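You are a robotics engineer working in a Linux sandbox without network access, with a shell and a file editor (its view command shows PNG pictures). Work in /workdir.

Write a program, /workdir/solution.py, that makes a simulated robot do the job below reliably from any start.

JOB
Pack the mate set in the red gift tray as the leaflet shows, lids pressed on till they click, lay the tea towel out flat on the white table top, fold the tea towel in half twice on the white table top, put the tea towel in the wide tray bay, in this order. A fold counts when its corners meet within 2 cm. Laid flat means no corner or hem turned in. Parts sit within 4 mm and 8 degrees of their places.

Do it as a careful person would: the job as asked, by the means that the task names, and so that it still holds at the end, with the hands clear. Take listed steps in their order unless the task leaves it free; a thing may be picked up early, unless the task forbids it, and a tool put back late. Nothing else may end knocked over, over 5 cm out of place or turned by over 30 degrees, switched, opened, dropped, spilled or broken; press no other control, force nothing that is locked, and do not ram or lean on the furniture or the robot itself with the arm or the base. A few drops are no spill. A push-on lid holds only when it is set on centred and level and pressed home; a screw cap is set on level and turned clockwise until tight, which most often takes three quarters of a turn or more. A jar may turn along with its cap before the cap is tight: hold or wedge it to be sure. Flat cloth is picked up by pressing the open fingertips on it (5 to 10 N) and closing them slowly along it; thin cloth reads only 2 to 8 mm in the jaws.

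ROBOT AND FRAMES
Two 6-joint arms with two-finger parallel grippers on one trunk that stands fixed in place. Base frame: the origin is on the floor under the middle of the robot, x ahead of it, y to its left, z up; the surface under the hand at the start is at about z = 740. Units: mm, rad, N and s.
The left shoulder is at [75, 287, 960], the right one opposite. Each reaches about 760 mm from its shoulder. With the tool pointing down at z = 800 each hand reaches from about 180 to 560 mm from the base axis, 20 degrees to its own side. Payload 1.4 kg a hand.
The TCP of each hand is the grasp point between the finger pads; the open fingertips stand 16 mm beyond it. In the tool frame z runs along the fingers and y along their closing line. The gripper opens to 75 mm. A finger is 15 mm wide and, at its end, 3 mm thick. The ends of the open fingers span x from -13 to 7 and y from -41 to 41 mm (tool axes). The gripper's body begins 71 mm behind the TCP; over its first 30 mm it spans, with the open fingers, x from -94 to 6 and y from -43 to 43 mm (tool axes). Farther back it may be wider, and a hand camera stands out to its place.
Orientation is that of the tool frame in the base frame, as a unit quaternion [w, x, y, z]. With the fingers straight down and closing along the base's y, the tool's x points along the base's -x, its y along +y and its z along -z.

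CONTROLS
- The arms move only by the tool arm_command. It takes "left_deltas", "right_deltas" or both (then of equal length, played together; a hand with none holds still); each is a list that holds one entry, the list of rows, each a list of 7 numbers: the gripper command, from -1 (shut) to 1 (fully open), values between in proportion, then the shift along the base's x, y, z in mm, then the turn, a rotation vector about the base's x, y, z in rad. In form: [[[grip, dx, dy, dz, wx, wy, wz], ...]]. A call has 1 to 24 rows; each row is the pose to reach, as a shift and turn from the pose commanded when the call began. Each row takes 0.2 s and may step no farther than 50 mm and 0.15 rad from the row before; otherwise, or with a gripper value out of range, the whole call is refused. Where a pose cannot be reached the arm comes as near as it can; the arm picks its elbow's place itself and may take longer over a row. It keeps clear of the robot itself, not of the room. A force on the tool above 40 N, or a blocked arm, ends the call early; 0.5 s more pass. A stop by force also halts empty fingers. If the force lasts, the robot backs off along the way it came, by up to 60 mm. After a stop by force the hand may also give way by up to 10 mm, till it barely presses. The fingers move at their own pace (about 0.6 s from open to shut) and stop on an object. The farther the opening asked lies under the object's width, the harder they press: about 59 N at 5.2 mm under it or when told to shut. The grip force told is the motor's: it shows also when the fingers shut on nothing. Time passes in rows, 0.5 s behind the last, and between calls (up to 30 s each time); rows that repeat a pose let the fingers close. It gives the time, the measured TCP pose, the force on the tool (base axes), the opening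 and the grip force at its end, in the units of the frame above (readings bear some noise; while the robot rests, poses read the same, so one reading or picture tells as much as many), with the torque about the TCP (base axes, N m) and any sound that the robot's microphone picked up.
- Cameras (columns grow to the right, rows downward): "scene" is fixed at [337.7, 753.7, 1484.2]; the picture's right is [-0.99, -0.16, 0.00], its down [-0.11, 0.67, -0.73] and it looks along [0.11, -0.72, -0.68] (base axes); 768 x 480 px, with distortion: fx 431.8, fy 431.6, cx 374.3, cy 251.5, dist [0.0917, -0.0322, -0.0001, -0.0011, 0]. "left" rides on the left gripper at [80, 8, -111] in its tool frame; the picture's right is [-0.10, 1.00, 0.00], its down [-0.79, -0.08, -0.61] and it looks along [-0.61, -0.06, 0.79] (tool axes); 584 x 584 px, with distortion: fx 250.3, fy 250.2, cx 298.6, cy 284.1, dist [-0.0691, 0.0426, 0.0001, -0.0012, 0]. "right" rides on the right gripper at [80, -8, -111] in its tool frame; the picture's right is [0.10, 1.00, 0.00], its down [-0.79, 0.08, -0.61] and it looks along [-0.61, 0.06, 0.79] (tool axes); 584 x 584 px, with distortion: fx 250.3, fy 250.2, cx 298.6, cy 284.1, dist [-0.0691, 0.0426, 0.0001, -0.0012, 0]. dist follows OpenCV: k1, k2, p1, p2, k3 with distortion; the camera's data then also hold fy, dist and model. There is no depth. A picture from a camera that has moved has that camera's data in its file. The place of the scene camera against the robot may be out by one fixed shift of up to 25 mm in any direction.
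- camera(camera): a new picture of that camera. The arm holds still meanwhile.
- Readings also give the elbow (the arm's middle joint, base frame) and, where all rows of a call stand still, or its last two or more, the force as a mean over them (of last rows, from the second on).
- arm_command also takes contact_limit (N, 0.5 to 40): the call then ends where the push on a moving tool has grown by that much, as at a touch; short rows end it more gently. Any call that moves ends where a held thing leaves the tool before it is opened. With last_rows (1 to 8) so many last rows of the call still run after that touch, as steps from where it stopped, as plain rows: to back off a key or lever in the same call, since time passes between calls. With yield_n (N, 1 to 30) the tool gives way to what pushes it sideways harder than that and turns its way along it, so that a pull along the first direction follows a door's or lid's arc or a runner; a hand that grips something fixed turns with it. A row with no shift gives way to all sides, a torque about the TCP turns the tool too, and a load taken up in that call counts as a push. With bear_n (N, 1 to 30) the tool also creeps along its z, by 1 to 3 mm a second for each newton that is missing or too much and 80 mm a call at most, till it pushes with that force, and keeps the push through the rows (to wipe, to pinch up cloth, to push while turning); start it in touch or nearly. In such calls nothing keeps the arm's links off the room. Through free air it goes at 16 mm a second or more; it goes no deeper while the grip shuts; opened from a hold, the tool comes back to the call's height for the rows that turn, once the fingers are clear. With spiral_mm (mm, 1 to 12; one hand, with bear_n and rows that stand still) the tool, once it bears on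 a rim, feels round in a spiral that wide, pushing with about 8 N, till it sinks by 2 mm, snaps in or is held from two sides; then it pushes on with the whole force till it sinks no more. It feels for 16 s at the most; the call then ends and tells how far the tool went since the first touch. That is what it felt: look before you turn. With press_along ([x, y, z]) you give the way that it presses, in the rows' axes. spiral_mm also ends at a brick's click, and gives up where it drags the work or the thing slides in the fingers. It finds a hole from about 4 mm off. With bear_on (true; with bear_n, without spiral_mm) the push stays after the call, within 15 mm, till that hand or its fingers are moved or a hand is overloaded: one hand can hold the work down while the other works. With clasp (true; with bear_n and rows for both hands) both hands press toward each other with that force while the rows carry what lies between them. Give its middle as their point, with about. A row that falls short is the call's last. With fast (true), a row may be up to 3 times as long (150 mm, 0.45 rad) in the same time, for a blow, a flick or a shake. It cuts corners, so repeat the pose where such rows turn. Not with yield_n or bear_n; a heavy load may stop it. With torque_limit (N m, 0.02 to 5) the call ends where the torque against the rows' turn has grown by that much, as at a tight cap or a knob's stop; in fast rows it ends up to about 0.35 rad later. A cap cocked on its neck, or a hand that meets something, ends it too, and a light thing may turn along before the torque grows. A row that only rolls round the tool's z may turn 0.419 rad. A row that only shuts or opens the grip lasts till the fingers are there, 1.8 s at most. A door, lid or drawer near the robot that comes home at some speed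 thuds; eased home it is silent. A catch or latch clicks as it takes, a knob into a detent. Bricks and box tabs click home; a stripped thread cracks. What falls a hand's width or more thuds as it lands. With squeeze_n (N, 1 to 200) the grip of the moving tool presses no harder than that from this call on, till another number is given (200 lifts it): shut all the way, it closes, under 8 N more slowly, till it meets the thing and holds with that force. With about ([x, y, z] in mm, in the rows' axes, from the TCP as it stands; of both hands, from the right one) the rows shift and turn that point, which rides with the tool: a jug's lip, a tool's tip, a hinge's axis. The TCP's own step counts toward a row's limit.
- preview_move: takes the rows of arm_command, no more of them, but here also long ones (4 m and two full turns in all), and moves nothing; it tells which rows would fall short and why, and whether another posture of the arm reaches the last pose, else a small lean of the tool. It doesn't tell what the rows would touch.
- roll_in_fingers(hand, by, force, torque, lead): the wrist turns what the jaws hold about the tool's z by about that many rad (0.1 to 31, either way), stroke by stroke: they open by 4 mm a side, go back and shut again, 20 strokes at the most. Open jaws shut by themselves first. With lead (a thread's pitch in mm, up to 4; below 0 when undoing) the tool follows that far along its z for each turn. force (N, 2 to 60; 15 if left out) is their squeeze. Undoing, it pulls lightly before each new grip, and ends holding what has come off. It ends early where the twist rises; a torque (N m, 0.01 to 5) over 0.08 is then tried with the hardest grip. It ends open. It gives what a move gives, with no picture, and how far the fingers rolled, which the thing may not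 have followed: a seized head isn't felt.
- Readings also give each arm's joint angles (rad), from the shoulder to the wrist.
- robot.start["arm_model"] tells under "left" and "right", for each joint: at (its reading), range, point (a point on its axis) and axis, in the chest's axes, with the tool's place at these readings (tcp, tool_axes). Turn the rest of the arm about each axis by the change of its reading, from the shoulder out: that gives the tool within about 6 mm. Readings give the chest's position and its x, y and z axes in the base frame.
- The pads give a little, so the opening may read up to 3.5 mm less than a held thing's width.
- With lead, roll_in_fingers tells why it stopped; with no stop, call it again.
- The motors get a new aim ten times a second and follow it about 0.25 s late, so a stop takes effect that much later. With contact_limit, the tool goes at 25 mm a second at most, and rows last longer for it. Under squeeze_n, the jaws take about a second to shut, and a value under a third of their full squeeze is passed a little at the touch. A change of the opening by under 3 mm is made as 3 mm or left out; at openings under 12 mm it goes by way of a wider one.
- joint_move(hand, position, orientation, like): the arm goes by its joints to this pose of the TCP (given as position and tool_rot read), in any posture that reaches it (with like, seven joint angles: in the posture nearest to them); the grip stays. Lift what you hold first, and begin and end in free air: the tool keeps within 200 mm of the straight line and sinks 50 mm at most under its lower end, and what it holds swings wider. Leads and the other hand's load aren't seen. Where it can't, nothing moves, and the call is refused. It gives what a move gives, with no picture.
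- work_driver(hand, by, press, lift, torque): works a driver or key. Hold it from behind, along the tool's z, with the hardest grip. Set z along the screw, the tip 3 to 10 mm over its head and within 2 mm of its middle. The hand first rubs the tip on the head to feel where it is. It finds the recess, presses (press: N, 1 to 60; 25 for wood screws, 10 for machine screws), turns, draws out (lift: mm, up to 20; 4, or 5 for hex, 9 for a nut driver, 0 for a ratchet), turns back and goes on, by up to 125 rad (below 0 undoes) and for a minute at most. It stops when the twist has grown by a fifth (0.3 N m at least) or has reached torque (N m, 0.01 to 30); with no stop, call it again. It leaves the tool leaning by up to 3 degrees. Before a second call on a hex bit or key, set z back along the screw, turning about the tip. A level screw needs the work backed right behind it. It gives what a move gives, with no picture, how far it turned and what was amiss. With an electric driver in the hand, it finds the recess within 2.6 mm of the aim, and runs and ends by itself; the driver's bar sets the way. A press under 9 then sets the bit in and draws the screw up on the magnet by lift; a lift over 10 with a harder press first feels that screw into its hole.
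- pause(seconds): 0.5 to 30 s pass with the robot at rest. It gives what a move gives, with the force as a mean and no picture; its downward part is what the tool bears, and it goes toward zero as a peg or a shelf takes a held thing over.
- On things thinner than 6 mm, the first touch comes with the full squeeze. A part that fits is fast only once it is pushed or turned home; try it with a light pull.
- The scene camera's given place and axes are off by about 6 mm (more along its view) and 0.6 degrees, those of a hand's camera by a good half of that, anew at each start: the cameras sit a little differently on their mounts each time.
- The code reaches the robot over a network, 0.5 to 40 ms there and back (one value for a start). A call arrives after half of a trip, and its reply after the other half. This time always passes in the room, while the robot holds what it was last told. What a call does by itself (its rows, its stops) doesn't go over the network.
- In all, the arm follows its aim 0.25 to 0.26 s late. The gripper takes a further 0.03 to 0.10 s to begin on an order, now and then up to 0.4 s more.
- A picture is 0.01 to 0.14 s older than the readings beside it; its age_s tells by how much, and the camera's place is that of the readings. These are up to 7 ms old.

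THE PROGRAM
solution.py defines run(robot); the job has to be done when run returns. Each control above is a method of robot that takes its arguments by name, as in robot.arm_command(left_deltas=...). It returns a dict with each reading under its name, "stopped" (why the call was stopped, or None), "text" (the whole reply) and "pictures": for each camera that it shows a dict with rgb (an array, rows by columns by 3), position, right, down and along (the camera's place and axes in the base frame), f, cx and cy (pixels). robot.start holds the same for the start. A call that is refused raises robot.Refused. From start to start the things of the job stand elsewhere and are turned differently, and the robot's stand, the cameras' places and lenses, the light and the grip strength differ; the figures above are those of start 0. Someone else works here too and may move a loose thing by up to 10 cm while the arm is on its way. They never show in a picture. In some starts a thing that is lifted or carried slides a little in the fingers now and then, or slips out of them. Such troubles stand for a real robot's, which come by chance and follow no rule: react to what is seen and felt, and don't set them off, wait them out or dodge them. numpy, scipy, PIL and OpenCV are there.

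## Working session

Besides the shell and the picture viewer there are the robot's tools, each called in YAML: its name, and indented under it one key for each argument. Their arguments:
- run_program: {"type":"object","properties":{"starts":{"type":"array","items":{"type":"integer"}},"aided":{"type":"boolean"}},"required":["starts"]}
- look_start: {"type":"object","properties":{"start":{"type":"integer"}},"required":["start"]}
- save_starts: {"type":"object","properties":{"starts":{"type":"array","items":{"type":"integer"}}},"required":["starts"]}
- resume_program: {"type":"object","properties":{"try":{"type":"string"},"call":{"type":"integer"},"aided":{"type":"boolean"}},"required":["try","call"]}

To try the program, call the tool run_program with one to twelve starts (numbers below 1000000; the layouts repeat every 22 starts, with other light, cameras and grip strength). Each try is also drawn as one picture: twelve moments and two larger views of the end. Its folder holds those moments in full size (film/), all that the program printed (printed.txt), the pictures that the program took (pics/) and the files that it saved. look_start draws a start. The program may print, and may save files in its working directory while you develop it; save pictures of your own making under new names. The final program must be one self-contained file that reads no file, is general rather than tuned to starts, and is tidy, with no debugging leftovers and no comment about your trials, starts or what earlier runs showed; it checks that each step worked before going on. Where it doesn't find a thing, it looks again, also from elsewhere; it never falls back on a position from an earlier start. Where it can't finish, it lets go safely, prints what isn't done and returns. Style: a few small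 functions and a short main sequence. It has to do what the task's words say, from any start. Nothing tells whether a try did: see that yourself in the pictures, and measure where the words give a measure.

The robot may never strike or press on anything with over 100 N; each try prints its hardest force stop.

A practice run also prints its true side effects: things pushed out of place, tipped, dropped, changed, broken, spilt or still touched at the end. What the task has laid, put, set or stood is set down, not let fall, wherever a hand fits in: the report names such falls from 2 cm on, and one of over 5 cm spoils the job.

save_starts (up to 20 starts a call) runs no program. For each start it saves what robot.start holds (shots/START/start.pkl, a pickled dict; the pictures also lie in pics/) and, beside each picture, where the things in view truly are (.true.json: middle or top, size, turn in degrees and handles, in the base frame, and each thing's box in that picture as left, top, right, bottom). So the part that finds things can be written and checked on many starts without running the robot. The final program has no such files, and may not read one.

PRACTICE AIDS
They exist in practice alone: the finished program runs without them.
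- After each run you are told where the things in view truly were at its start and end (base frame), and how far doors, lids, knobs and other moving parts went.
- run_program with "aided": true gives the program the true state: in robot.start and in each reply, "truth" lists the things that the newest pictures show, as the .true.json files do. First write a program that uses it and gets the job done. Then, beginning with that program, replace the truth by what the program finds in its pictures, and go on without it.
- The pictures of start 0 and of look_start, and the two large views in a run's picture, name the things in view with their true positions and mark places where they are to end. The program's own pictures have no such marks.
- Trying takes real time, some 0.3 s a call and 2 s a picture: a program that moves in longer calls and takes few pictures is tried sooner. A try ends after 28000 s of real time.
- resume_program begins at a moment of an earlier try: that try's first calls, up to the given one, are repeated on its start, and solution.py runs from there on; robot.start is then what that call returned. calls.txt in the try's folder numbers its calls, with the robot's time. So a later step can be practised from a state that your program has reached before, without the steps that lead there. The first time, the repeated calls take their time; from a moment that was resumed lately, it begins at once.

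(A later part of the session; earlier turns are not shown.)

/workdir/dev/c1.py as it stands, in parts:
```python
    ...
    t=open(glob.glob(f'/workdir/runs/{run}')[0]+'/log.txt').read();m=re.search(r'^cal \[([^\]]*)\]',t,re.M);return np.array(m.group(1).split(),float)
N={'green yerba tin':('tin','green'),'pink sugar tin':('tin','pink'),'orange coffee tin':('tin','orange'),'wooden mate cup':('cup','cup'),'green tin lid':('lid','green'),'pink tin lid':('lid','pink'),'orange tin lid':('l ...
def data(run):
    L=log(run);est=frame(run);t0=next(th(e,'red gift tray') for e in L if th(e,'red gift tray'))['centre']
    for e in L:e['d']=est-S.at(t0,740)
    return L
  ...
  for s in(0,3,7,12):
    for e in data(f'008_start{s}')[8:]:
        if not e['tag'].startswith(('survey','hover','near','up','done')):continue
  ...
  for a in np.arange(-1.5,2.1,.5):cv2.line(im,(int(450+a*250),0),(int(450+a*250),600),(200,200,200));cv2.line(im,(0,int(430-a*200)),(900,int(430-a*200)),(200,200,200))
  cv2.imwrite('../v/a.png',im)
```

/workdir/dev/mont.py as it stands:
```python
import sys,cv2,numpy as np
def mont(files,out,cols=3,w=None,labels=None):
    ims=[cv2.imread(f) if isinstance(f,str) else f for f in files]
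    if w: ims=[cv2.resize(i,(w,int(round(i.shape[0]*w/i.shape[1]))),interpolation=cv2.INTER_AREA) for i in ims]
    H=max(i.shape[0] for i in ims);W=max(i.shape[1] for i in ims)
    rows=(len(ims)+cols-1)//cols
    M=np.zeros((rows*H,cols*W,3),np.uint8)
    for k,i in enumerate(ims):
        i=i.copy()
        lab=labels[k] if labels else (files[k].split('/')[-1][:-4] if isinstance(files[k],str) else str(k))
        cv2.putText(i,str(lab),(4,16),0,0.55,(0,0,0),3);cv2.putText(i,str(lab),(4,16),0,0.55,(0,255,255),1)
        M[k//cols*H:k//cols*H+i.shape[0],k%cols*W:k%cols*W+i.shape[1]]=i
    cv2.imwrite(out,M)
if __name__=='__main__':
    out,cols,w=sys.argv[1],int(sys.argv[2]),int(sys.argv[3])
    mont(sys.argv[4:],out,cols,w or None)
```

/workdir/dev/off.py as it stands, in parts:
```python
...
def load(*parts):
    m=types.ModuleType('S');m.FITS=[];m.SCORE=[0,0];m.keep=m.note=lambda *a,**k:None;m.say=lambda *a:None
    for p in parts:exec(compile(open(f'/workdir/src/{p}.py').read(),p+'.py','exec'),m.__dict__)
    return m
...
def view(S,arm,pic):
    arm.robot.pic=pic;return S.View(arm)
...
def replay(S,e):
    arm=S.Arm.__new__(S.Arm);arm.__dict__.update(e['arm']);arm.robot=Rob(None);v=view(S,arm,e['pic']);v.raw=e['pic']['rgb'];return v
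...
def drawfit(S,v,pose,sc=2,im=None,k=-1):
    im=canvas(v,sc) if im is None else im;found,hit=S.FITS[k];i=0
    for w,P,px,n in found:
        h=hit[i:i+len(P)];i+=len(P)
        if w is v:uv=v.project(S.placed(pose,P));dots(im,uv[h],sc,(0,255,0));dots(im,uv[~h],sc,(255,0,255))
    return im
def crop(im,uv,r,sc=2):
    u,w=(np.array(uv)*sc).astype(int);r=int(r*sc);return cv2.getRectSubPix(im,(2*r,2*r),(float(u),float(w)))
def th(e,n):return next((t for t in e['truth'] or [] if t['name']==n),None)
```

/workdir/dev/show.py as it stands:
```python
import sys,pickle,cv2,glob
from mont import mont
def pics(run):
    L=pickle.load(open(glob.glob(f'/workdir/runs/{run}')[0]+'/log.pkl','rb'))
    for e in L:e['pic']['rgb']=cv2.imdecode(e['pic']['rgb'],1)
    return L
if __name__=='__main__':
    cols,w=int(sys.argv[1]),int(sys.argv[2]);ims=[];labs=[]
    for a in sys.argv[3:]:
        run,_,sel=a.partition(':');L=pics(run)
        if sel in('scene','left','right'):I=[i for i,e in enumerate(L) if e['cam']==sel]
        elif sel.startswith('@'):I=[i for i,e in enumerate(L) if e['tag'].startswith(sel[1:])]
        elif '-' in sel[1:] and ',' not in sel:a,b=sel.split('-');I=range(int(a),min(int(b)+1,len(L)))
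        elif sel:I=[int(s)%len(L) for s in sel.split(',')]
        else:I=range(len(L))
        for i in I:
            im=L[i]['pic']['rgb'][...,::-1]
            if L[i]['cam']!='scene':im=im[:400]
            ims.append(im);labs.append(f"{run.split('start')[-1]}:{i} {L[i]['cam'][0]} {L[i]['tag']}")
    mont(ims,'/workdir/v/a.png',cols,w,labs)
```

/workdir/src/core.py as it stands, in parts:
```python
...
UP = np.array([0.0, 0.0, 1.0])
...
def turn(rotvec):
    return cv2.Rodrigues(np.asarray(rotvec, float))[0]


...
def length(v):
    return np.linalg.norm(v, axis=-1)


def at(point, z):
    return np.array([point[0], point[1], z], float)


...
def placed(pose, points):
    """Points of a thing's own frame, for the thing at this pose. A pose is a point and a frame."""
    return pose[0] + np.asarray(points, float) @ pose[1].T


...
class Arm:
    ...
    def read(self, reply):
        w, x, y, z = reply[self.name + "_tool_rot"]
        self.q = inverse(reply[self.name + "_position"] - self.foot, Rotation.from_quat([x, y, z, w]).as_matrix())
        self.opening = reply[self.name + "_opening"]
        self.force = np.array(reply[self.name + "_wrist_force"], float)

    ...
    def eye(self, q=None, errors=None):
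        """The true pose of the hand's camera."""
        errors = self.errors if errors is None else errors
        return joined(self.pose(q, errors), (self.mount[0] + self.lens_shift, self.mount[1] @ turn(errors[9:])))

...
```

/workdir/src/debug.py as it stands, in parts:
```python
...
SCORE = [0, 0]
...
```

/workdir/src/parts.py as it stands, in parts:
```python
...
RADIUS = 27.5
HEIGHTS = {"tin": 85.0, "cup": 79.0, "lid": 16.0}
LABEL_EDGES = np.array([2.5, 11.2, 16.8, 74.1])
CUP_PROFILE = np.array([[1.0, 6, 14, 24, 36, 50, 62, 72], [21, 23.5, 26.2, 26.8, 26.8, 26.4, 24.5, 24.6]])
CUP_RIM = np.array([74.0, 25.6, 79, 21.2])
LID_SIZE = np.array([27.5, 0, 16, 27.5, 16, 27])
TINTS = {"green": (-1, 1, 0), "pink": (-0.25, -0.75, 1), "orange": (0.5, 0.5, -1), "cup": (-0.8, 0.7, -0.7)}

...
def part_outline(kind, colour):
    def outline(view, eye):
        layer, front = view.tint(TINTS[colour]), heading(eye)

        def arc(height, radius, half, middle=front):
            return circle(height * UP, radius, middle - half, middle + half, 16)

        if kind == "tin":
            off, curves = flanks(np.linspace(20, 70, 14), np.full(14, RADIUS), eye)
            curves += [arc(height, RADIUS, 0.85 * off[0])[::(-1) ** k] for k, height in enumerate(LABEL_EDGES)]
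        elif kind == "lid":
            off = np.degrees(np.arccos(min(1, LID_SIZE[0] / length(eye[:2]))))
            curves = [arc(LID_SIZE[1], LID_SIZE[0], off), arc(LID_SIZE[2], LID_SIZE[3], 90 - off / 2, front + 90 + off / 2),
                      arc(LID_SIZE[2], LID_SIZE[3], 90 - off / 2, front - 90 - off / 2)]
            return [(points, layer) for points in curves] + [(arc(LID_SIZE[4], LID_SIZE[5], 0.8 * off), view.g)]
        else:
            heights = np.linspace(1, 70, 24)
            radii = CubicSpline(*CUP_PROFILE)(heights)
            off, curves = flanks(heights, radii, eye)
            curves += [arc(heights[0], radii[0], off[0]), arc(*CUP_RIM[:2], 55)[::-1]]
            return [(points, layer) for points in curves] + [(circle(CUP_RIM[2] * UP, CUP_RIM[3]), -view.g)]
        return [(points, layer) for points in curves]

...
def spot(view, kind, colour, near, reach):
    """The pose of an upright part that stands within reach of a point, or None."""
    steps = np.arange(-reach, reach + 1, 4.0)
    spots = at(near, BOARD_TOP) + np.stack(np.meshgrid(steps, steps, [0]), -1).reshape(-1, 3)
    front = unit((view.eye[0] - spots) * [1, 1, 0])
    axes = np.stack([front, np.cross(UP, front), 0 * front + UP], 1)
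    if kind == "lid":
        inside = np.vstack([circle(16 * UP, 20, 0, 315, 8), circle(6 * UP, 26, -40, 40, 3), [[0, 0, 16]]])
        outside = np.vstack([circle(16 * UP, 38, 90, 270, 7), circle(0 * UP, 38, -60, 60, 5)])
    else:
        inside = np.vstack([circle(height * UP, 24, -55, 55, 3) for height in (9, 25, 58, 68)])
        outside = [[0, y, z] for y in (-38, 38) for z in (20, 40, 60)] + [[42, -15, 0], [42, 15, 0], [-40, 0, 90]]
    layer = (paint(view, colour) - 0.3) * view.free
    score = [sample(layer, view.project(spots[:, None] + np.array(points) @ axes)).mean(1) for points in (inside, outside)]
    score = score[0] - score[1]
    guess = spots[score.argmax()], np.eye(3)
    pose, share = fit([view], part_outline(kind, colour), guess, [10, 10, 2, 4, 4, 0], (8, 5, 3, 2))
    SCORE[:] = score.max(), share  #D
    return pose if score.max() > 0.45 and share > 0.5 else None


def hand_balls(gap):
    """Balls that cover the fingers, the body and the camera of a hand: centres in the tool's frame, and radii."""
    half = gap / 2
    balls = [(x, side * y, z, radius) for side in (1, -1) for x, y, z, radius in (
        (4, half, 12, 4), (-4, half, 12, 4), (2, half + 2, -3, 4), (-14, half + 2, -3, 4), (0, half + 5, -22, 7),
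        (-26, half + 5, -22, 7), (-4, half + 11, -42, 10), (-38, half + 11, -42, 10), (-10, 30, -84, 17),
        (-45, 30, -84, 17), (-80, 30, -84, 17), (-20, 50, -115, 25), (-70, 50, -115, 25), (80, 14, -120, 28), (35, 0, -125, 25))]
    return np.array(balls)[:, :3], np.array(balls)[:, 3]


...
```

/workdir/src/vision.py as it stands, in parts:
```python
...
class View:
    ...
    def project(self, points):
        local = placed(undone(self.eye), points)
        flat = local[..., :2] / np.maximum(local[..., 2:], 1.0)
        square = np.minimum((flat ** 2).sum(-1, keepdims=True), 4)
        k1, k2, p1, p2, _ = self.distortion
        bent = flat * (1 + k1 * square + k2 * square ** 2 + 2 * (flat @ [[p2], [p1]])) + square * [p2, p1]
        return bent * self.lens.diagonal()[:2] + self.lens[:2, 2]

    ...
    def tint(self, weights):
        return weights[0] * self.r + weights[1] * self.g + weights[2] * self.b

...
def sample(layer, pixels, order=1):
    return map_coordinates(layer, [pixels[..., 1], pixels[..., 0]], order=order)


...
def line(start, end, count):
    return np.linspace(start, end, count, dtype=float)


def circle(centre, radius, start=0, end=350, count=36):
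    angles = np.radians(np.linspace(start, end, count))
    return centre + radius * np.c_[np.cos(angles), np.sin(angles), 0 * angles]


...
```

View /workdir/v/a.png

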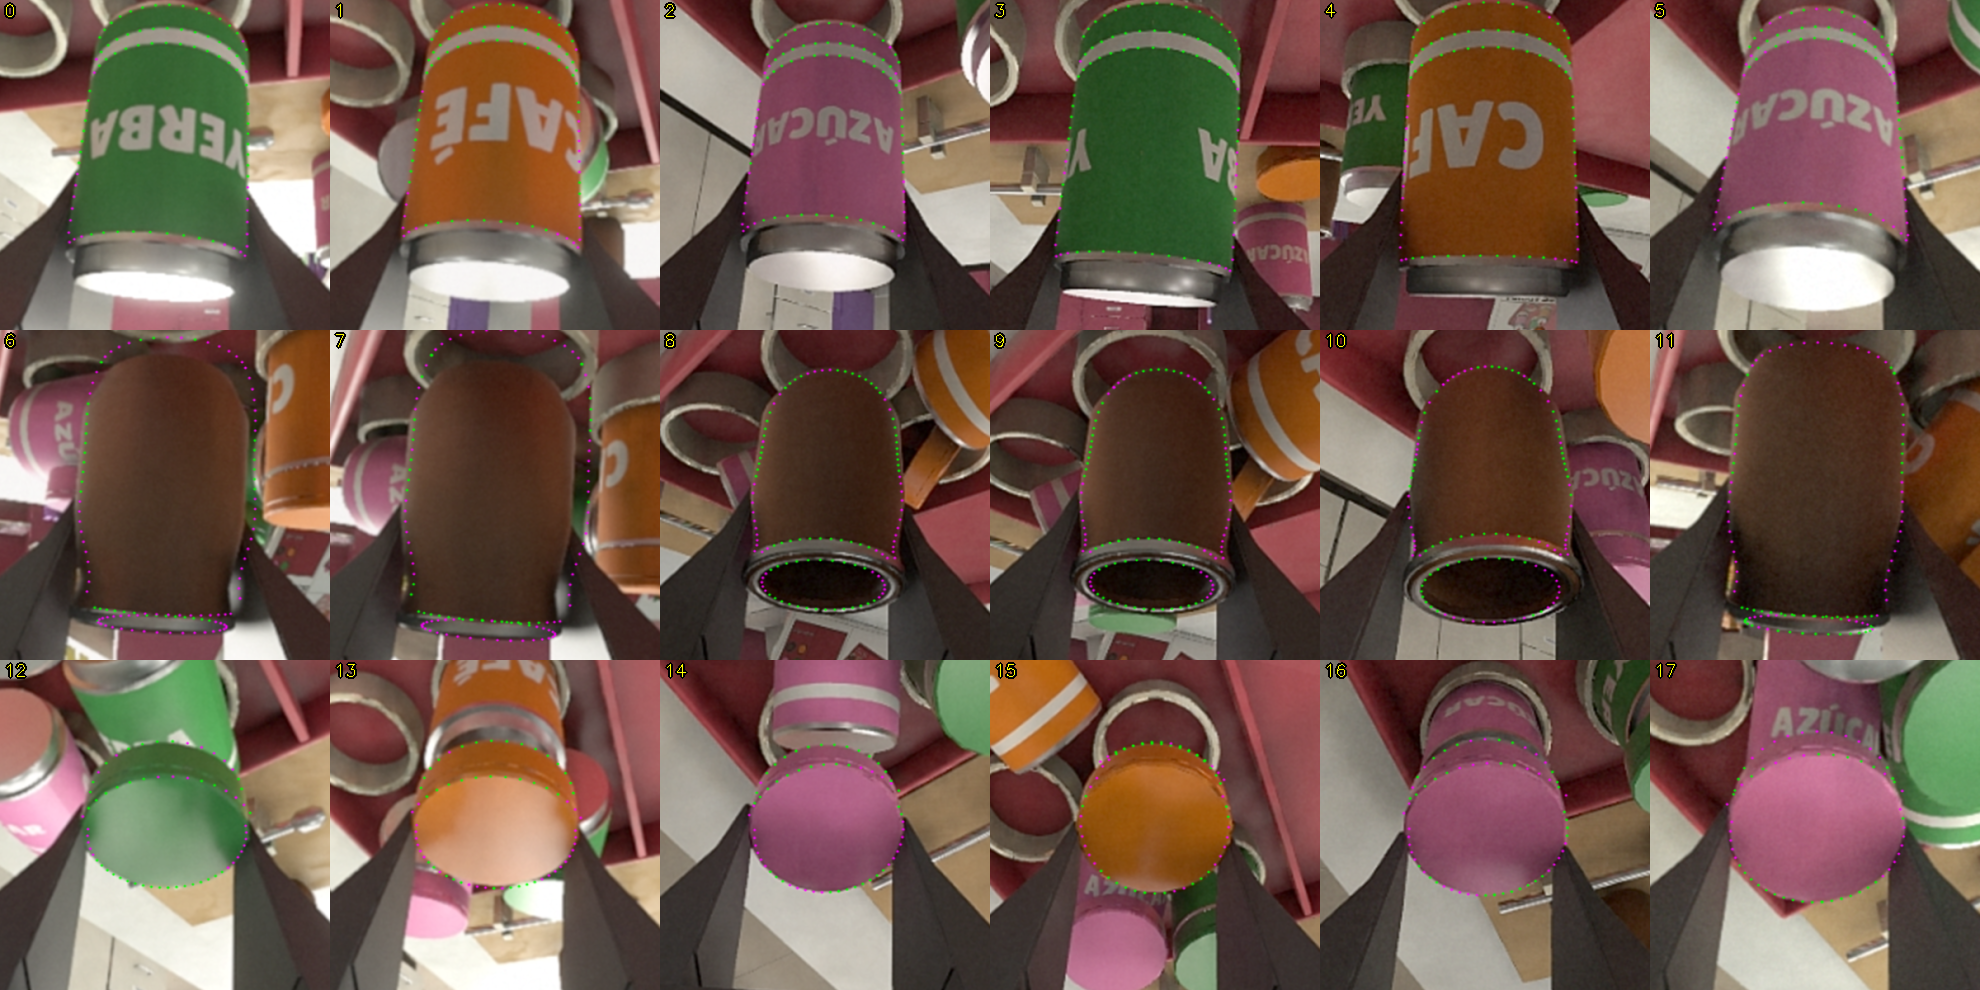

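```bash
cd /workdir; python3 - <<'E'
s=open('src/parts.py').read()
s=s.replace("[2.5, 11.2, 16.8, 74.1]","[2.4, 11.3, 16.7, 74.6]").replace("[21, 23.5, 26.2, 26.8, 26.8, 26.4, 24.5, 24.6]","[22.3, 24.3, 26.2, 26.5, 26.7, 26.5, 24.1, 24.4]").replace("[74.0, 25.6, 79, 21.2]","[73.9, 23.8, 78.9, 20.2]")
s=s.replace("LID_SIZE = np.array([27.5, 0, 16, 27.5, 16, 27])\n","")
a=s.index("            off = np.degrees(np.arccos(min(1, LID");b=s.index("        else:\n            heights")
s=s[:a]+'''            off = np.degrees(np.arccos(min(1, RADIUS / length(eye[:2]))))
            curves = [arc(-1.2, 27.7, off), *(arc(15.6, 27.2, 90 - off / 2, front + side * (90 + off / 2)) for side in (1, -1))]
'''+s[b:]
open('src/parts.py','w').write(s)
E
cat > dev/s1.py <<'E'
from c1 import *
S=load('core','vision','tray','parts')
np.set_printoptions(precision=1)
for s in(0,3,7,12):
    for e in data(f'008_start{s}')[8:]:
        tag=e['tag']
        if not tag.startswith(('survey','hover','near','shut')) or 'straw' in tag:continue
        v=replay(S,e);out=[]
        for t in e['truth']:
            if t['name'] in N and (tag=='survey' or tag.endswith(t['name'])):
                k=N[t['name']];c=t['centre']+e['d']
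                p=S.spot(v,*k,np.array([600,-350.]) if tag=='survey' else c+[30,20,0],280 if tag=='survey' else 100)
                out.append(f"{k[0][0]}{k[1][0]} {S.SCORE[0]:.2f},{S.SCORE[1]:.2f} "+(str((S.placed(p,S.UP*S.HEIGHTS[k[0]]/2)-c).round().astype(int).tolist()).replace(' ','') if p else 'NONE'))
        print(('\n%d '%s if tag[:3] in('sur','hov') else '')+tag[:3],*out,end=' ')
E
cd dev; time python3 s1.py; python3 show.py 4 480 '008_start0:@hover straw' '008_start0:@near straw' '008_start0:@shut straw' '008_start0:@done straw' '008_start7:@hover straw' '008_start7:@over straw' '008_start7:@survey' '008_start3:@hover straw' '008_start12:@hover straw' '008_start12:@survey' '008_start12:@done straw'; grep -h "steel" ../runs/008_start0/log.txt | tail -1
```

```text
0 sur tg 0.82,0.86 [6,4,0] tp 0.66,0.38 NONE to 0.81,0.92 [7,6,0] cc 0.63,0.98 [2,0,5] lg 0.97,0.94 [6,6,0] lp 0.99,1.00 [6,4,0] lo 0.98,1.00 [5,2,0] 
0 sur tg 0.83,0.76 [4,-1,0] tp 0.70,0.38 NONE to 0.78,0.88 [5,0,0] cc 0.65,1.00 [-1,-1,1] lg 1.00,0.92 [4,1,0] lp 1.00,0.92 [3,0,0] lo 0.84,0.73 [2,-1,0] 
0 hov tg 0.93,0.89 [-1,-1,1] nea tg 0.94,0.90 [-1,-1,1] shu tg 0.92,0.26 NONE 
0 hov tp 0.77,0.47 NONE nea tp 0.86,0.35 NONE shu tp 0.93,0.16 NONE 
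0 hov to 0.90,0.92 [-1,3,1] nea to 0.93,0.93 [-1,3,2] shu to 0.83,0.96 [-2,1,1] 
0 hov lg 1.00,0.98 [-1,2,-1] nea lg 1.00,0.94 [-2,0,0] shu lg 0.89,1.00 [-2,0,-1] 
0 hov lp 1.00,0.96 [-2,2,0] nea lp 0.96,0.96 [-2,1,-1] shu lp 0.86,0.91 [-3,-2,0] 
0 hov lo 0.80,0.69 [-2,-1,0] nea lo 0.75,0.12 NONE shu lo 0.60,0.12 NONE 
0 hov cc 0.64,0.91 [-4,0,2] nea cc 0.74,0.83 [-3,-1,3] shu cc 0.83,0.49 NONE 
3 sur tg 0.96,0.90 [5,6,1] tp 0.94,0.55 [10,2,0] to 0.89,0.92 [-3,4,1] cc 0.93,1.00 [3,3,4] lg 0.96,0.94 [-1,3,0] lp 0.92,1.00 [2,3,0] lo 1.00,1.00 [4,2,0] 
3 sur tg 0.99,0.90 [1,3,1] tp 0.88,0.42 NONE to 0.82,0.53 [10,10,1] cc 0.92,0.99 [1,3,2] lg 1.00,0.92 [10,4,-5] lp 0.99,0.92 [1,1,0] lo 0.85,0.42 NONE 
3 hov tg 1.00,0.42 NONE nea tg 1.00,0.39 NONE shu tg 0.93,0.95 [-1,-1,5] 
3 hov tp 0.87,0.64 [-1,-3,4] nea tp 0.94,0.64 [1,0,5] shu tp 0.91,0.62 [3,-1,2] 
3 hov to 0.78,0.91 [-2,5,3] nea to 0.77,0.90 [-2,5,4] shu to 0.89,0.97 [-1,5,2] 
3 hov lg 1.00,0.83 [6,6,-5] nea lg 0.95,0.81 [2,4,-1] shu lg 0.90,0.78 [7,6,-3] 
3 hov lp 1.00,0.96 [-1,3,0] nea lp 0.95,0.83 [-1,2,1] shu lp 0.90,0.92 [-1,0,0] 
3 hov lo 1.00,0.67 [0,2,0] nea lo 0.93,0.67 [0,2,2] shu lo 0.87,0.74 [-2,0,-1] 
3 hov cc 0.84,0.92 [-4,2,5] nea cc 0.84,0.92 [-4,-1,6] shu cc 0.88,0.80 [-4,1,4] 
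7 sur tg 0.78,0.73 [2,7,1] tp 0.81,0.59 [2,5,0] to 0.61,0.39 NONE cc 0.82,0.97 [0,2,3] lg 0.98,1.00 [-1,5,0] lp 0.90,1.00 [1,4,0] lo 1.00,0.96 [2,3,0] 
7 sur tg 0.99,0.90 [2,5,1] tp 0.83,0.54 [1,4,0] to 0.66,0.32 NONE cc 0.83,0.94 [-2,6,2] lg 1.00,0.94 [11,8,-5] lp 1.00,0.96 [1,5,0] lo 1.00,0.79 [1,4,0] 
7 hov tg 0.93,0.87 [-2,5,2] nea tg 0.58,0.34 NONE shu tg 0.17,0.13 NONE 
7 hov tp 0.82,0.62 [-1,5,0] nea tp 0.80,0.63 [-1,5,0] shu tp 0.81,0.33 NONE 
7 hov to 0.91,0.89 [-5,9,3] nea to 0.90,0.57 [-4,8,11] shu to 0.93,0.95 [-7,7,3] 
7 hov lg 0.99,0.88 [6,12,-6] nea lg 0.94,0.85 [5,9,-5] shu lg 0.86,0.97 [-5,5,0] 
7 hov lp 0.98,0.92 [-3,5,-1] nea lp 0.98,0.96 [-5,4,0] shu lp 0.94,0.81 [-5,5,0] 
7 hov lo 0.99,0.92 [-2,3,-1] nea lo 0.95,0.90 [-5,3,0] shu lo 0.61,0.89 [-4,1,-2] 
7 hov cc 0.77,0.36 NONE nea cc 0.86,0.23 NONE shu cc 0.69,0.58 [-1,2,-1] 
12 sur tg 0.88,0.88 [6,4,0] tp 0.73,0.46 NONE to 0.93,0.90 [7,6,0] cc 0.74,1.00 [0,-1,5] lg 0.85,0.94 [5,5,1] lp 0.98,0.98 [5,5,0] lo 1.00,0.98 [5,3,0] 
12 sur tg 0.92,0.84 [2,-2,0] tp 0.85,0.47 NONE to 0.84,0.88 [3,-1,0] cc 0.65,1.00 [-5,-1,2] lg 0.96,0.96 [2,0,1] lp 1.00,0.90 [1,-1,0] lo 0.95,0.67 [0,-1,0] 
12 hov tg 0.87,0.86 [-1,0,3] nea tg 0.88,0.89 [-1,1,5] shu tg 0.91,0.32 NONE 
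12 hov tp 0.76,0.59 [-1,1,4] nea tp 0.76,0.58 [-1,1,4] shu tp 0.76,0.64 [-1,-3,4] 
12 hov to 0.90,0.90 [0,2,1] nea to 0.99,0.88 [-1,-1,3] shu to 0.89,0.80 [0,0,1] 
12 hov lg 0.94,0.88 [-3,2,2] nea lg 0.81,0.81 [-2,0,2] shu lg 0.89,0.87 [-2,1,2] 
12 hov lp 1.00,0.92 [-2,0,1] nea lp 0.98,0.92 [-3,-1,3] shu lp 0.92,0.87 [-2,0,2] 
12 hov lo 0.96,0.83 [-1,0,0] nea lo 0.93,0.73 [3,3,-1] shu lo 0.85,0.92 [-3,-2,2] 
12 hov cc 0.73,0.87 [-1,-1,5] nea cc 0.69,0.72 [-1,-1,5] shu cc 0.68,0.48 NONE {'name': 'steel drinking straw', 'centre': [271.0, -519.0, 769.0], 'size': [155.0, 15.0, 15.0], 'yaw': -90.0, 'tilt': 9, 'foot_top_z': [760.0, 778.0]}
real	0m11.403s
user	0m10.347s
sys	0m1.219s
```

View /workdir/v/a.png

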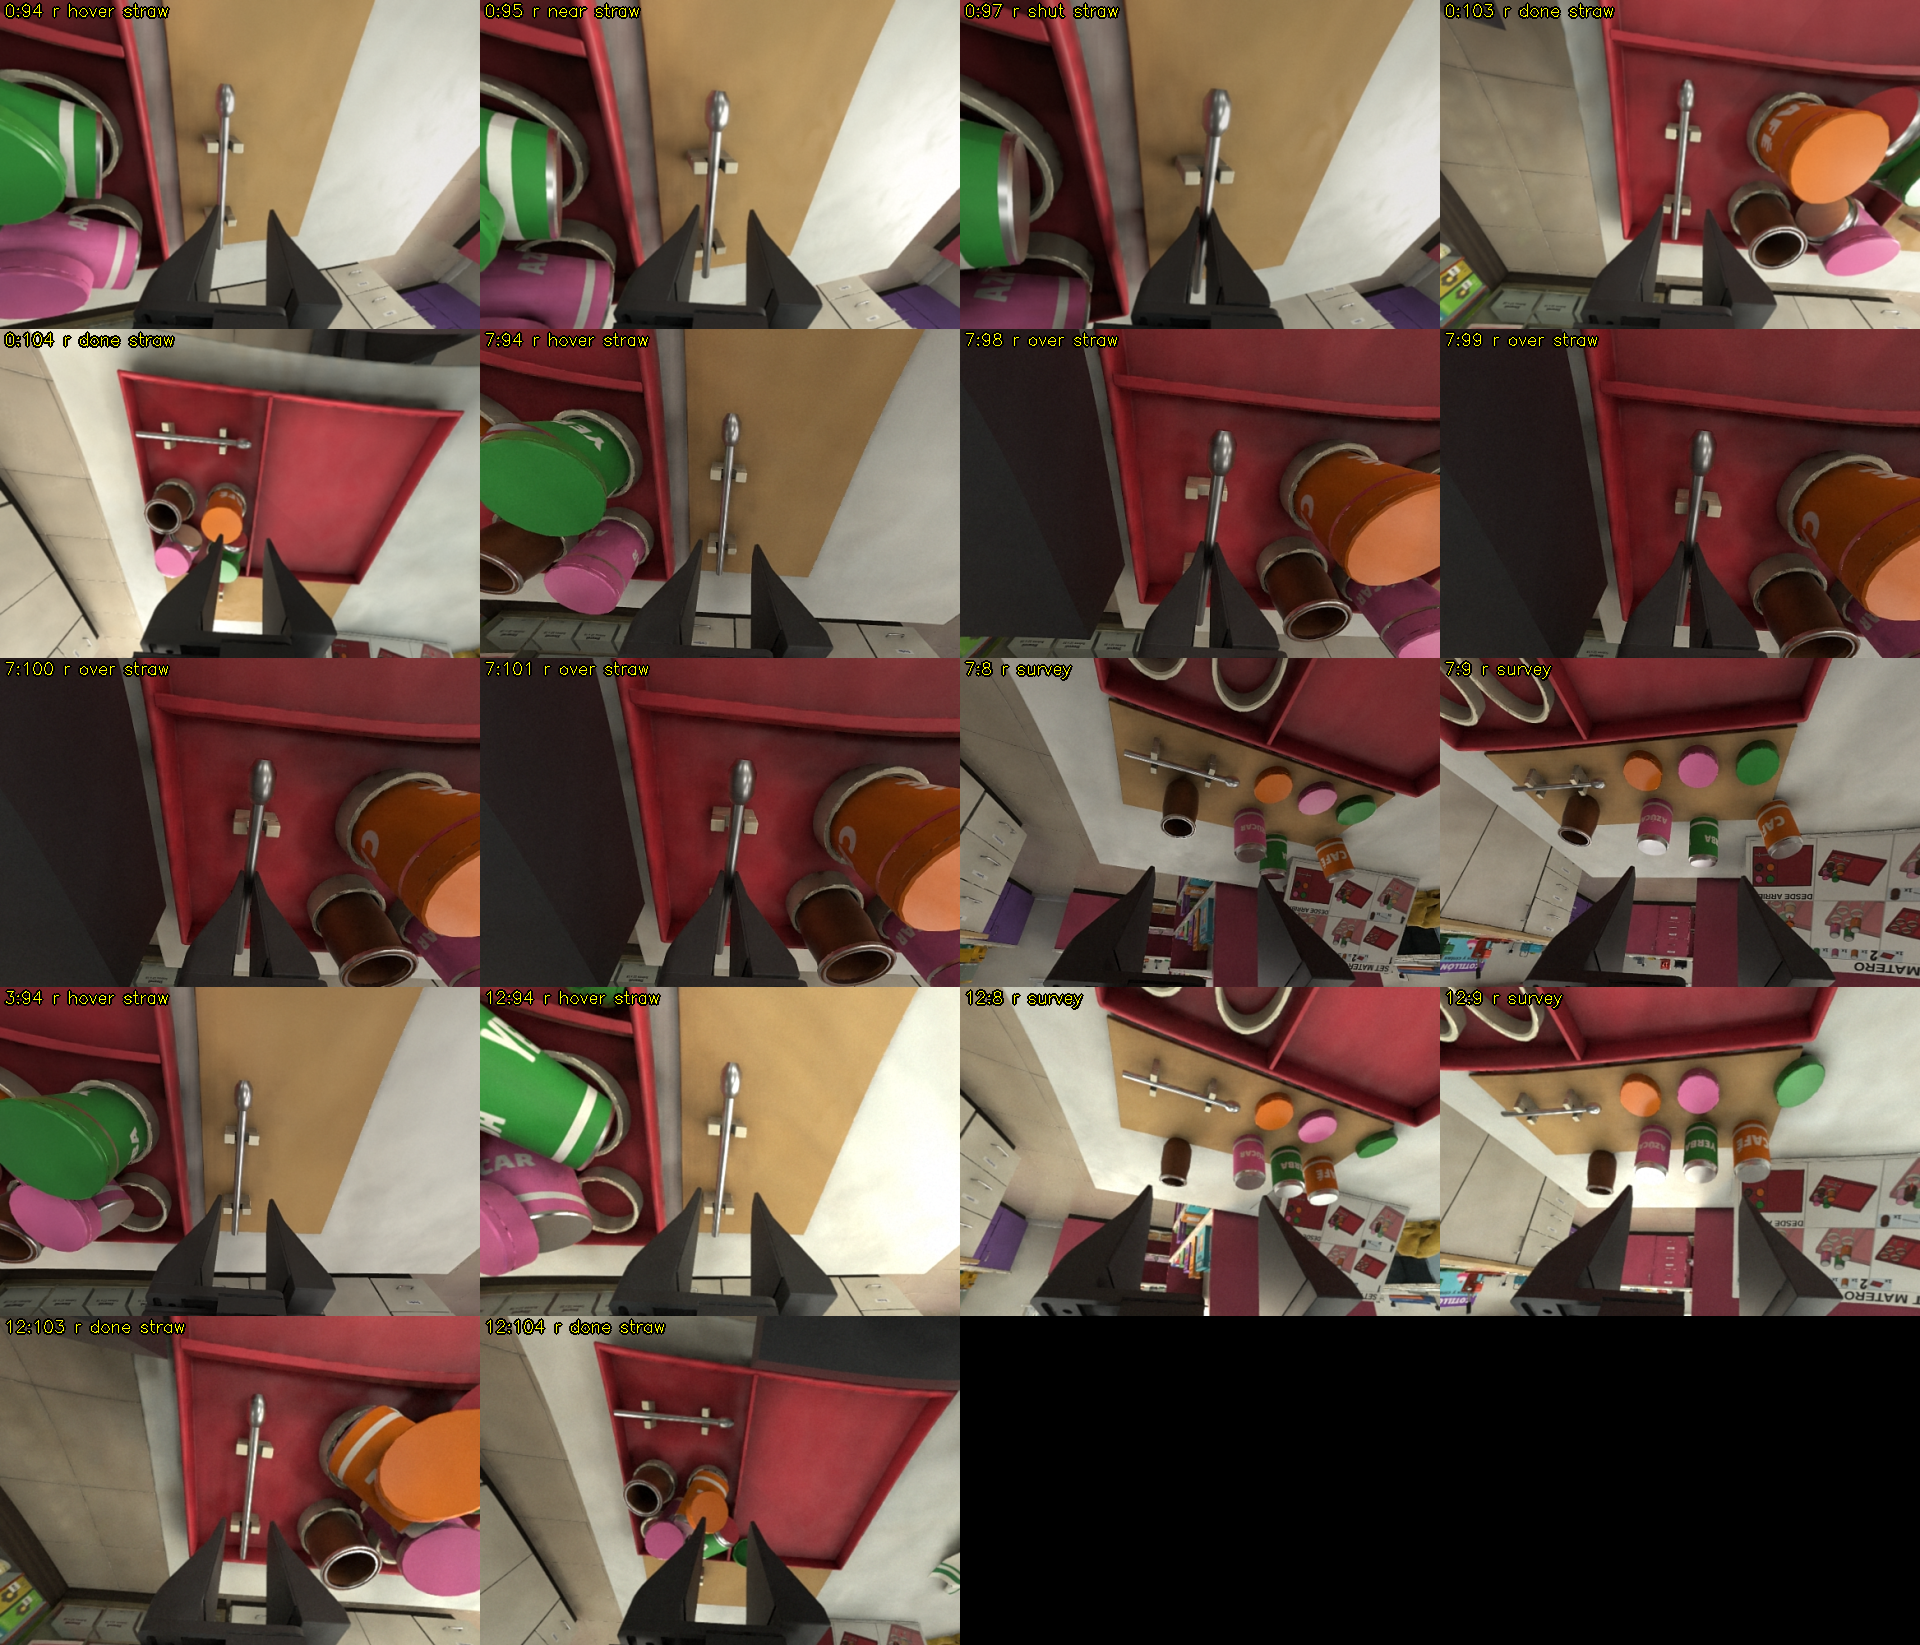

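```bash
cd /workdir; python3 - <<'E'
s=open('src/parts.py').read()
s=s.replace('"pink": (-0.25, -0.75, 1)','"pink": (0, -2, 2)')
a=s.index("    guess = spots[score.argmax()]");b=s.index("def hand_balls")
s=s[:a]+'''    best = spots[(score > score.max() - 0.08) & (length(spots - spots[score.argmax()]) < 25)].mean(0)
    pose, share = settle(view, kind, colour, (best, np.eye(3)), [10, 10, 1, 5, 5, 0])
    SCORE[:] = score.max(), share  #D
    return pose if score.max() > 0.45 and share > 0.5 else None


def settle(view, kind, colour, guess, spread):
    """The best fit of a part near a guess of its pose, and the share of its outline that was found."""
    scale = 1000 / length(guess[0] - view.eye[0])
    return max((fit([view], part_outline(kind, colour), guess, spread, [*np.round(scale * np.array(first)), 3, 2])
                for first in ([1], [2, 1], [3.5, 2, 1])), key=lambda found: found[1])


'''+s[b:]
open('src/parts.py','w').write(s)
E
cat > dev/s1.py <<'E'
from c1 import *
S=load('core','vision','tray','parts')
np.set_printoptions(precision=1)
ims=[];labs=[];R={}
for s in(0,3,7,12):
    for e in data(f'008_start{s}')[8:]:
        tag=e['tag']
        if not tag.startswith(('survey','hover','near','at','shut')) or 'straw' in tag:continue
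        v=replay(S,e);out=[]
        for t in e['truth']:
            if t['name'] in N and (tag=='survey' or tag.endswith(t['name'])):
                k=N[t['name']];c=t['centre']+e['d'];H=S.UP*S.HEIGHTS[k[0]]/2
                p=S.spot(v,*k,np.array([600,-350.]) if tag=='survey' else c+[30,20,0],280 if tag=='survey' else 100)
                R.setdefault(k,[]).append(S.SCORE[1])
                if (not p or S.length(S.placed(p,H)-c-[0,3,0])>9):
                    p=p or (c-H,np.eye(3));S.fit([v],S.part_outline(*k),p,[1e-3]*6,(2,))
                    ims.append(crop(drawfit(S,v,p),v.project(c),90));labs.append(f"{s} {tag[:3]} {S.SCORE[0]:.2f} {S.SCORE[1]:.2f} t{t['tilt']} {(S.placed(p,H)-c).round()}")
for k,r in R.items():print(k,np.percentile(r,[10,50]).round(2).tolist())
mont(ims[:21],'../v/a.png',7,280,labs);print(len(ims))
for s in (0,3,12):
    e=[e for e in data(f'008_start{s}') if e['tag']=='hover straw'][0];v=replay(S,e);c=th(e,'steel drinking straw')['centre']+e['d']
    g=np.stack(np.meshgrid(np.arange(-110,110,.25),np.arange(-25,25,.25),[0]),-1)[:,:,0][...,[1,0,2]]
    im=np.dstack([S.sample(v.rgb[...,i],v.project(S.at(c,773)+g)) for i in(2,1,0)]);im=np.uint8(np.clip(im*220,0,255)).copy()
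    for y in range(-100,101,10):cv2.line(im,(440+4*y,0),(440+4*y,14 if y%50 else 30),(0,0,255))
    cv2.imwrite(f'/tmp/st{s}.png',im)
mont([f'/tmp/st{s}.png' for s in(0,3,12)],'../v/b.png',1)
E
cd dev; time python3 s1.py
```

```text
('tin', 'green') [0.45, 0.89]
('tin', 'pink') [0.84, 0.89]
('tin', 'orange') [0.65, 0.91]
('cup', 'cup') [0.57, 0.89]
('lid', 'green') [0.77, 0.93]
('lid', 'pink') [0.9, 0.95]
('lid', 'orange') [0.44, 0.81]
16
real	0m22.897s
user	0m21.512s
sys	0m1.562s
```

View /workdir/v/a.png

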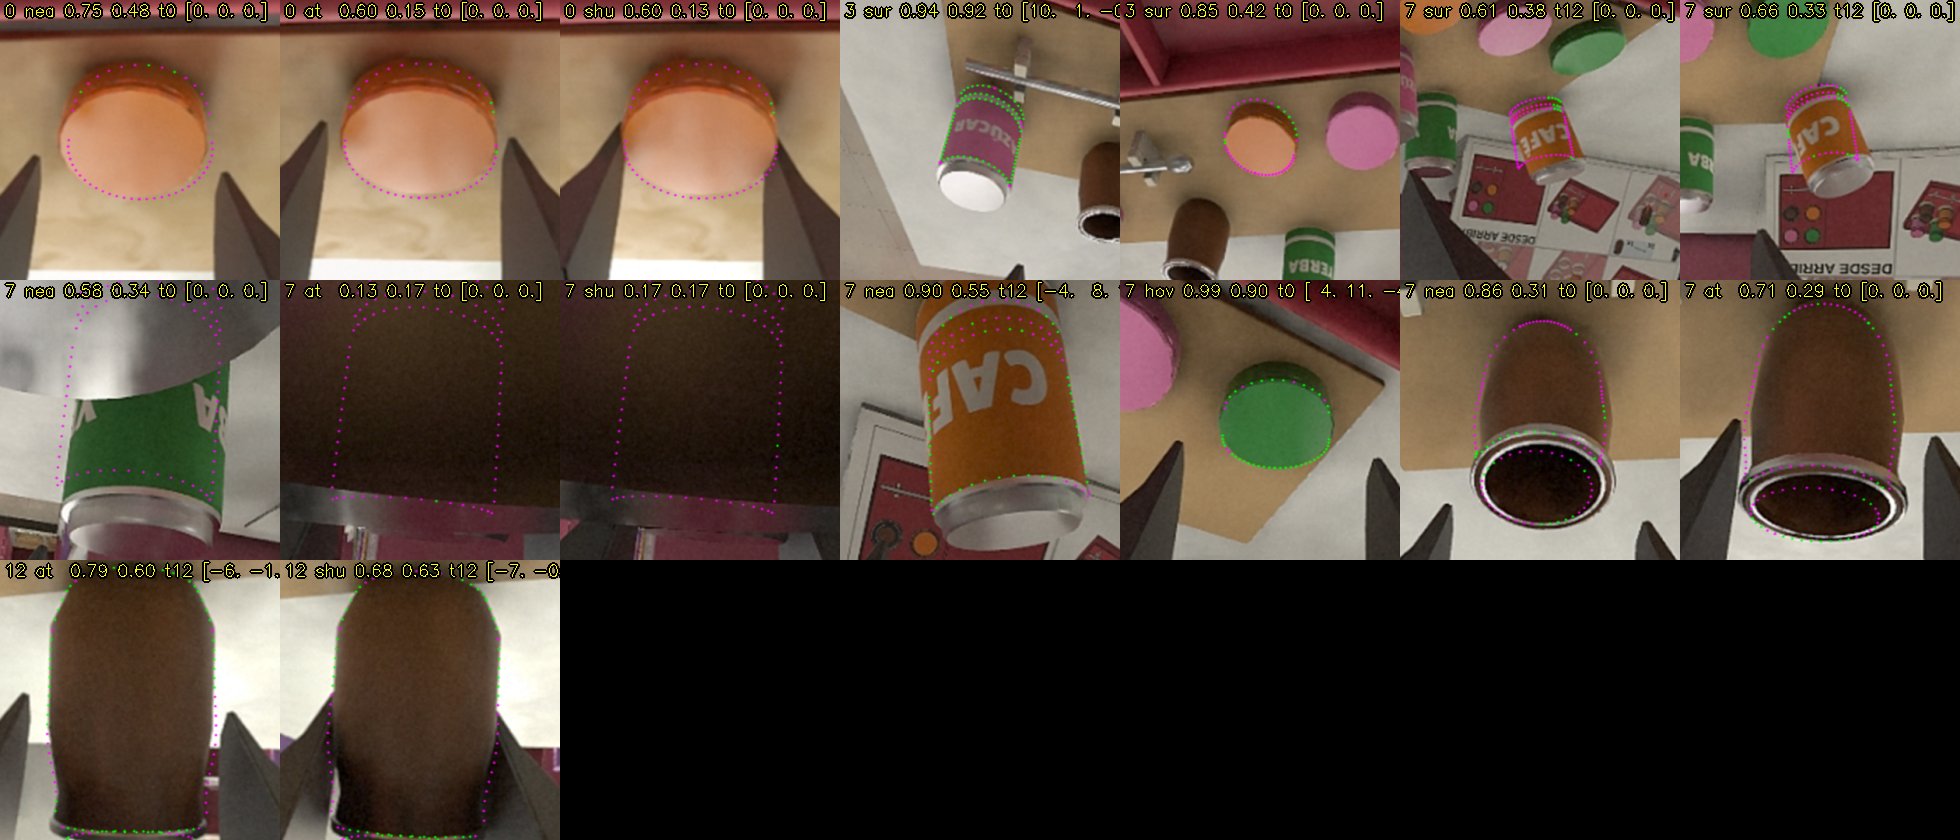

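View /workdir/v/b.png

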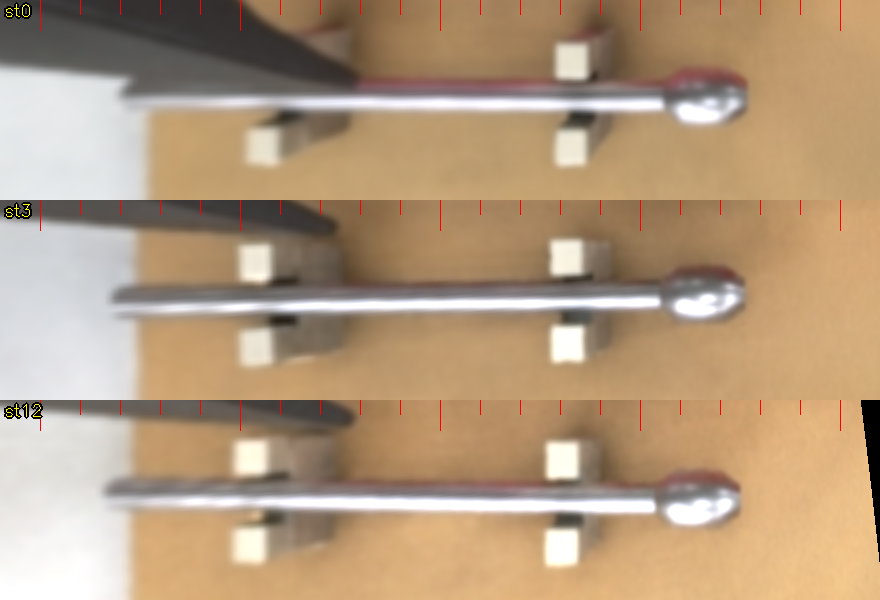

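```bash
cd /workdir; python3 - <<'E'
s=open('src/parts.py').read()
s=s.replace('"cup": (-0.8, 0.7, -0.7)}','"cup": (-1.2, 0.8, -1)}')
s=s.replace('''for side in (1, -1))]
''','''for side in (1, -1))]
            layer = view.tint((2, -2, 0)) if colour == "orange" else layer
            return [(points, layer) for points in curves] + [(arc(15.6, 27.2, 0.8 * off), view.g)]
''')
a=s.index("    pose, share = settle(view");b=s.index("    SCORE[:]")
s=s[:a]+'''    middle, pose, share = HEIGHTS[kind] / 2 * UP, None, 0
    for lean in [np.zeros(3), *circle(0, 0.18, 0, 300, 6)]:
        if share < 0.8 and score.max() > 0.45:
            guess = best + middle - turn(lean) @ middle, turn(lean)
            pose, share = max((pose, share), settle(view, kind, colour, guess, [10, 10, 1.5, 4, 4, 0]), key=lambda found: found[1])
'''+s[b:]
s=s.replace("score.max() > 0.45 and share > 0.5","share > 0.5")
open('src/parts.py','w').write(s)
E
cd dev; sed -i '/^for s in (0,3,12):/,$d' s1.py; time python3 s1.py
```

```text
('tin', 'green') [0.48, 0.89]
('tin', 'pink') [0.84, 0.89]
('tin', 'orange') [0.88, 0.92]
('cup', 'cup') [0.63, 0.9]
('lid', 'green') [0.8, 0.87]
('lid', 'pink') [0.83, 0.94]
('lid', 'orange') [0.81, 0.91]
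10
real	0m31.589s
user	0m30.185s
sys	0m1.554s
```

View /workdir/v/a.png

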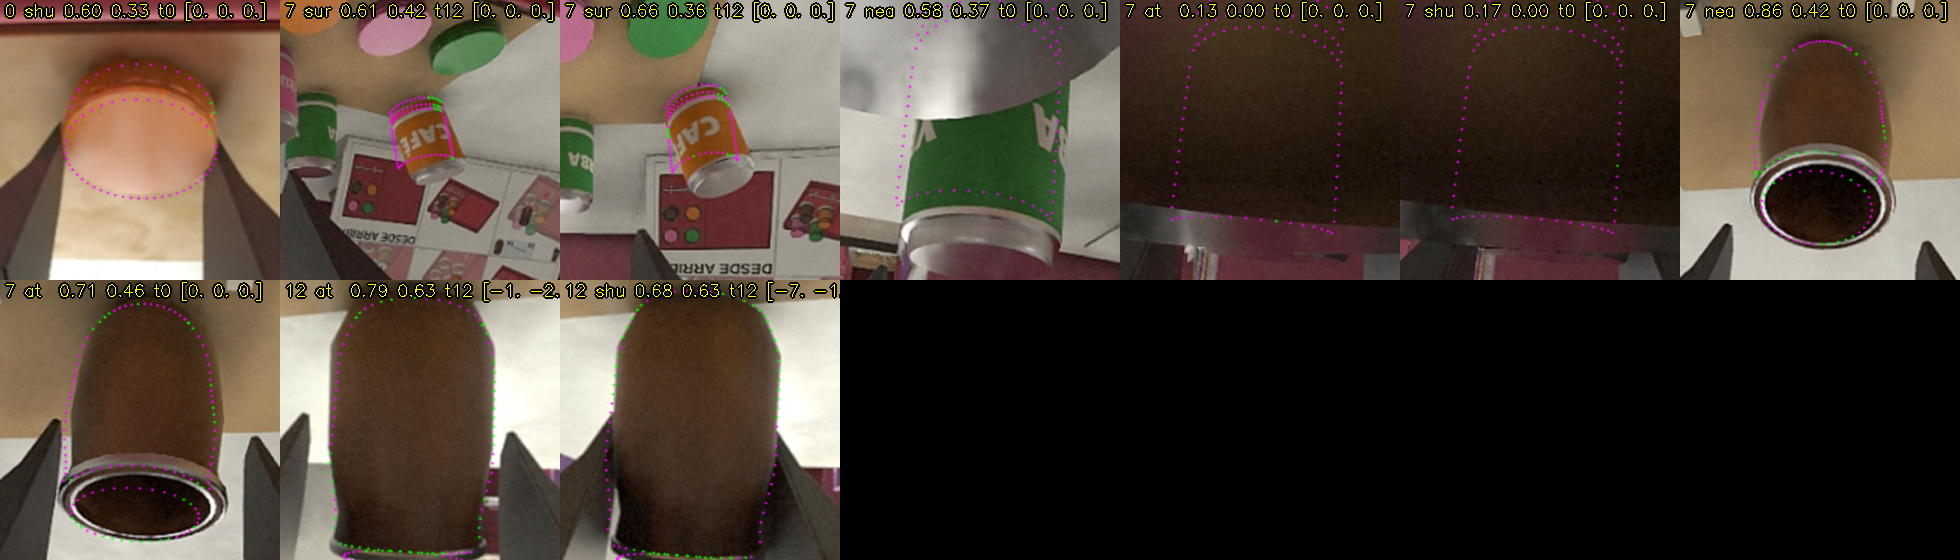

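```bash
cd /workdir; cat > dev/s2.py <<'E'
from c1 import *
S=load('core','vision','tray','parts')
np.set_printoptions(precision=1)
ims=[];labs=[]
st=S.settle;G=[]
def settle(*a):
    r=st(*a);G.append((a[3],r));return r
S.settle=settle
for s,tags,n in((7,('hover','near','at'),'wooden mate cup'),(3,('at',),'wooden mate cup'),(7,('survey',),'orange coffee tin')):
    for e in data(f'008_start{s}')[8:]:
        tag=e['tag']
        if not(tag.startswith(tags) and (tag.endswith(n) or tag=='survey')):continue
        v=replay(S,e);t=th(e,n);k=N[n];c=t['centre']+e['d'];G.clear()
        S.spot(v,*k,np.array([600,-350.]) if tag=='survey' else c+[30,20,0],280 if tag=='survey' else 100)
        p,q=max((g[1] for g in G),key=lambda r:r[1]);print(G[0][0][0]-c,p[0]-c,q)
        S.fit([v],S.part_outline(*k),p,[1e-3]*6,(2,))
        ims.append(crop(drawfit(S,v,p),v.project(c),90));labs.append(tag[:4])
mont(ims,'../v/a.png',6,330,labs)
E
cd dev; python3 s2.py
```

```text
[ 22.   0. -39.] [  6.1   1.2 -39. ] 0.6551724137931034
[ 24.   0. -39.] [ -0.1   5.6 -44.1] 0.4224137931034483
[ 38.   0. -39.] [ -8.    2.8 -18.4] 0.45689655172413796
[  9.  -3. -39.] [ -3.2   1.1 -36.1] 0.9285714285714286
[-102.3 -213.3  -41. ] [ -98.8 -210.1  -41.1] 0.42391304347826086
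[-102.8 -205.6  -41. ] [ -99.5 -207.3  -42.1] 0.358695652173913
```

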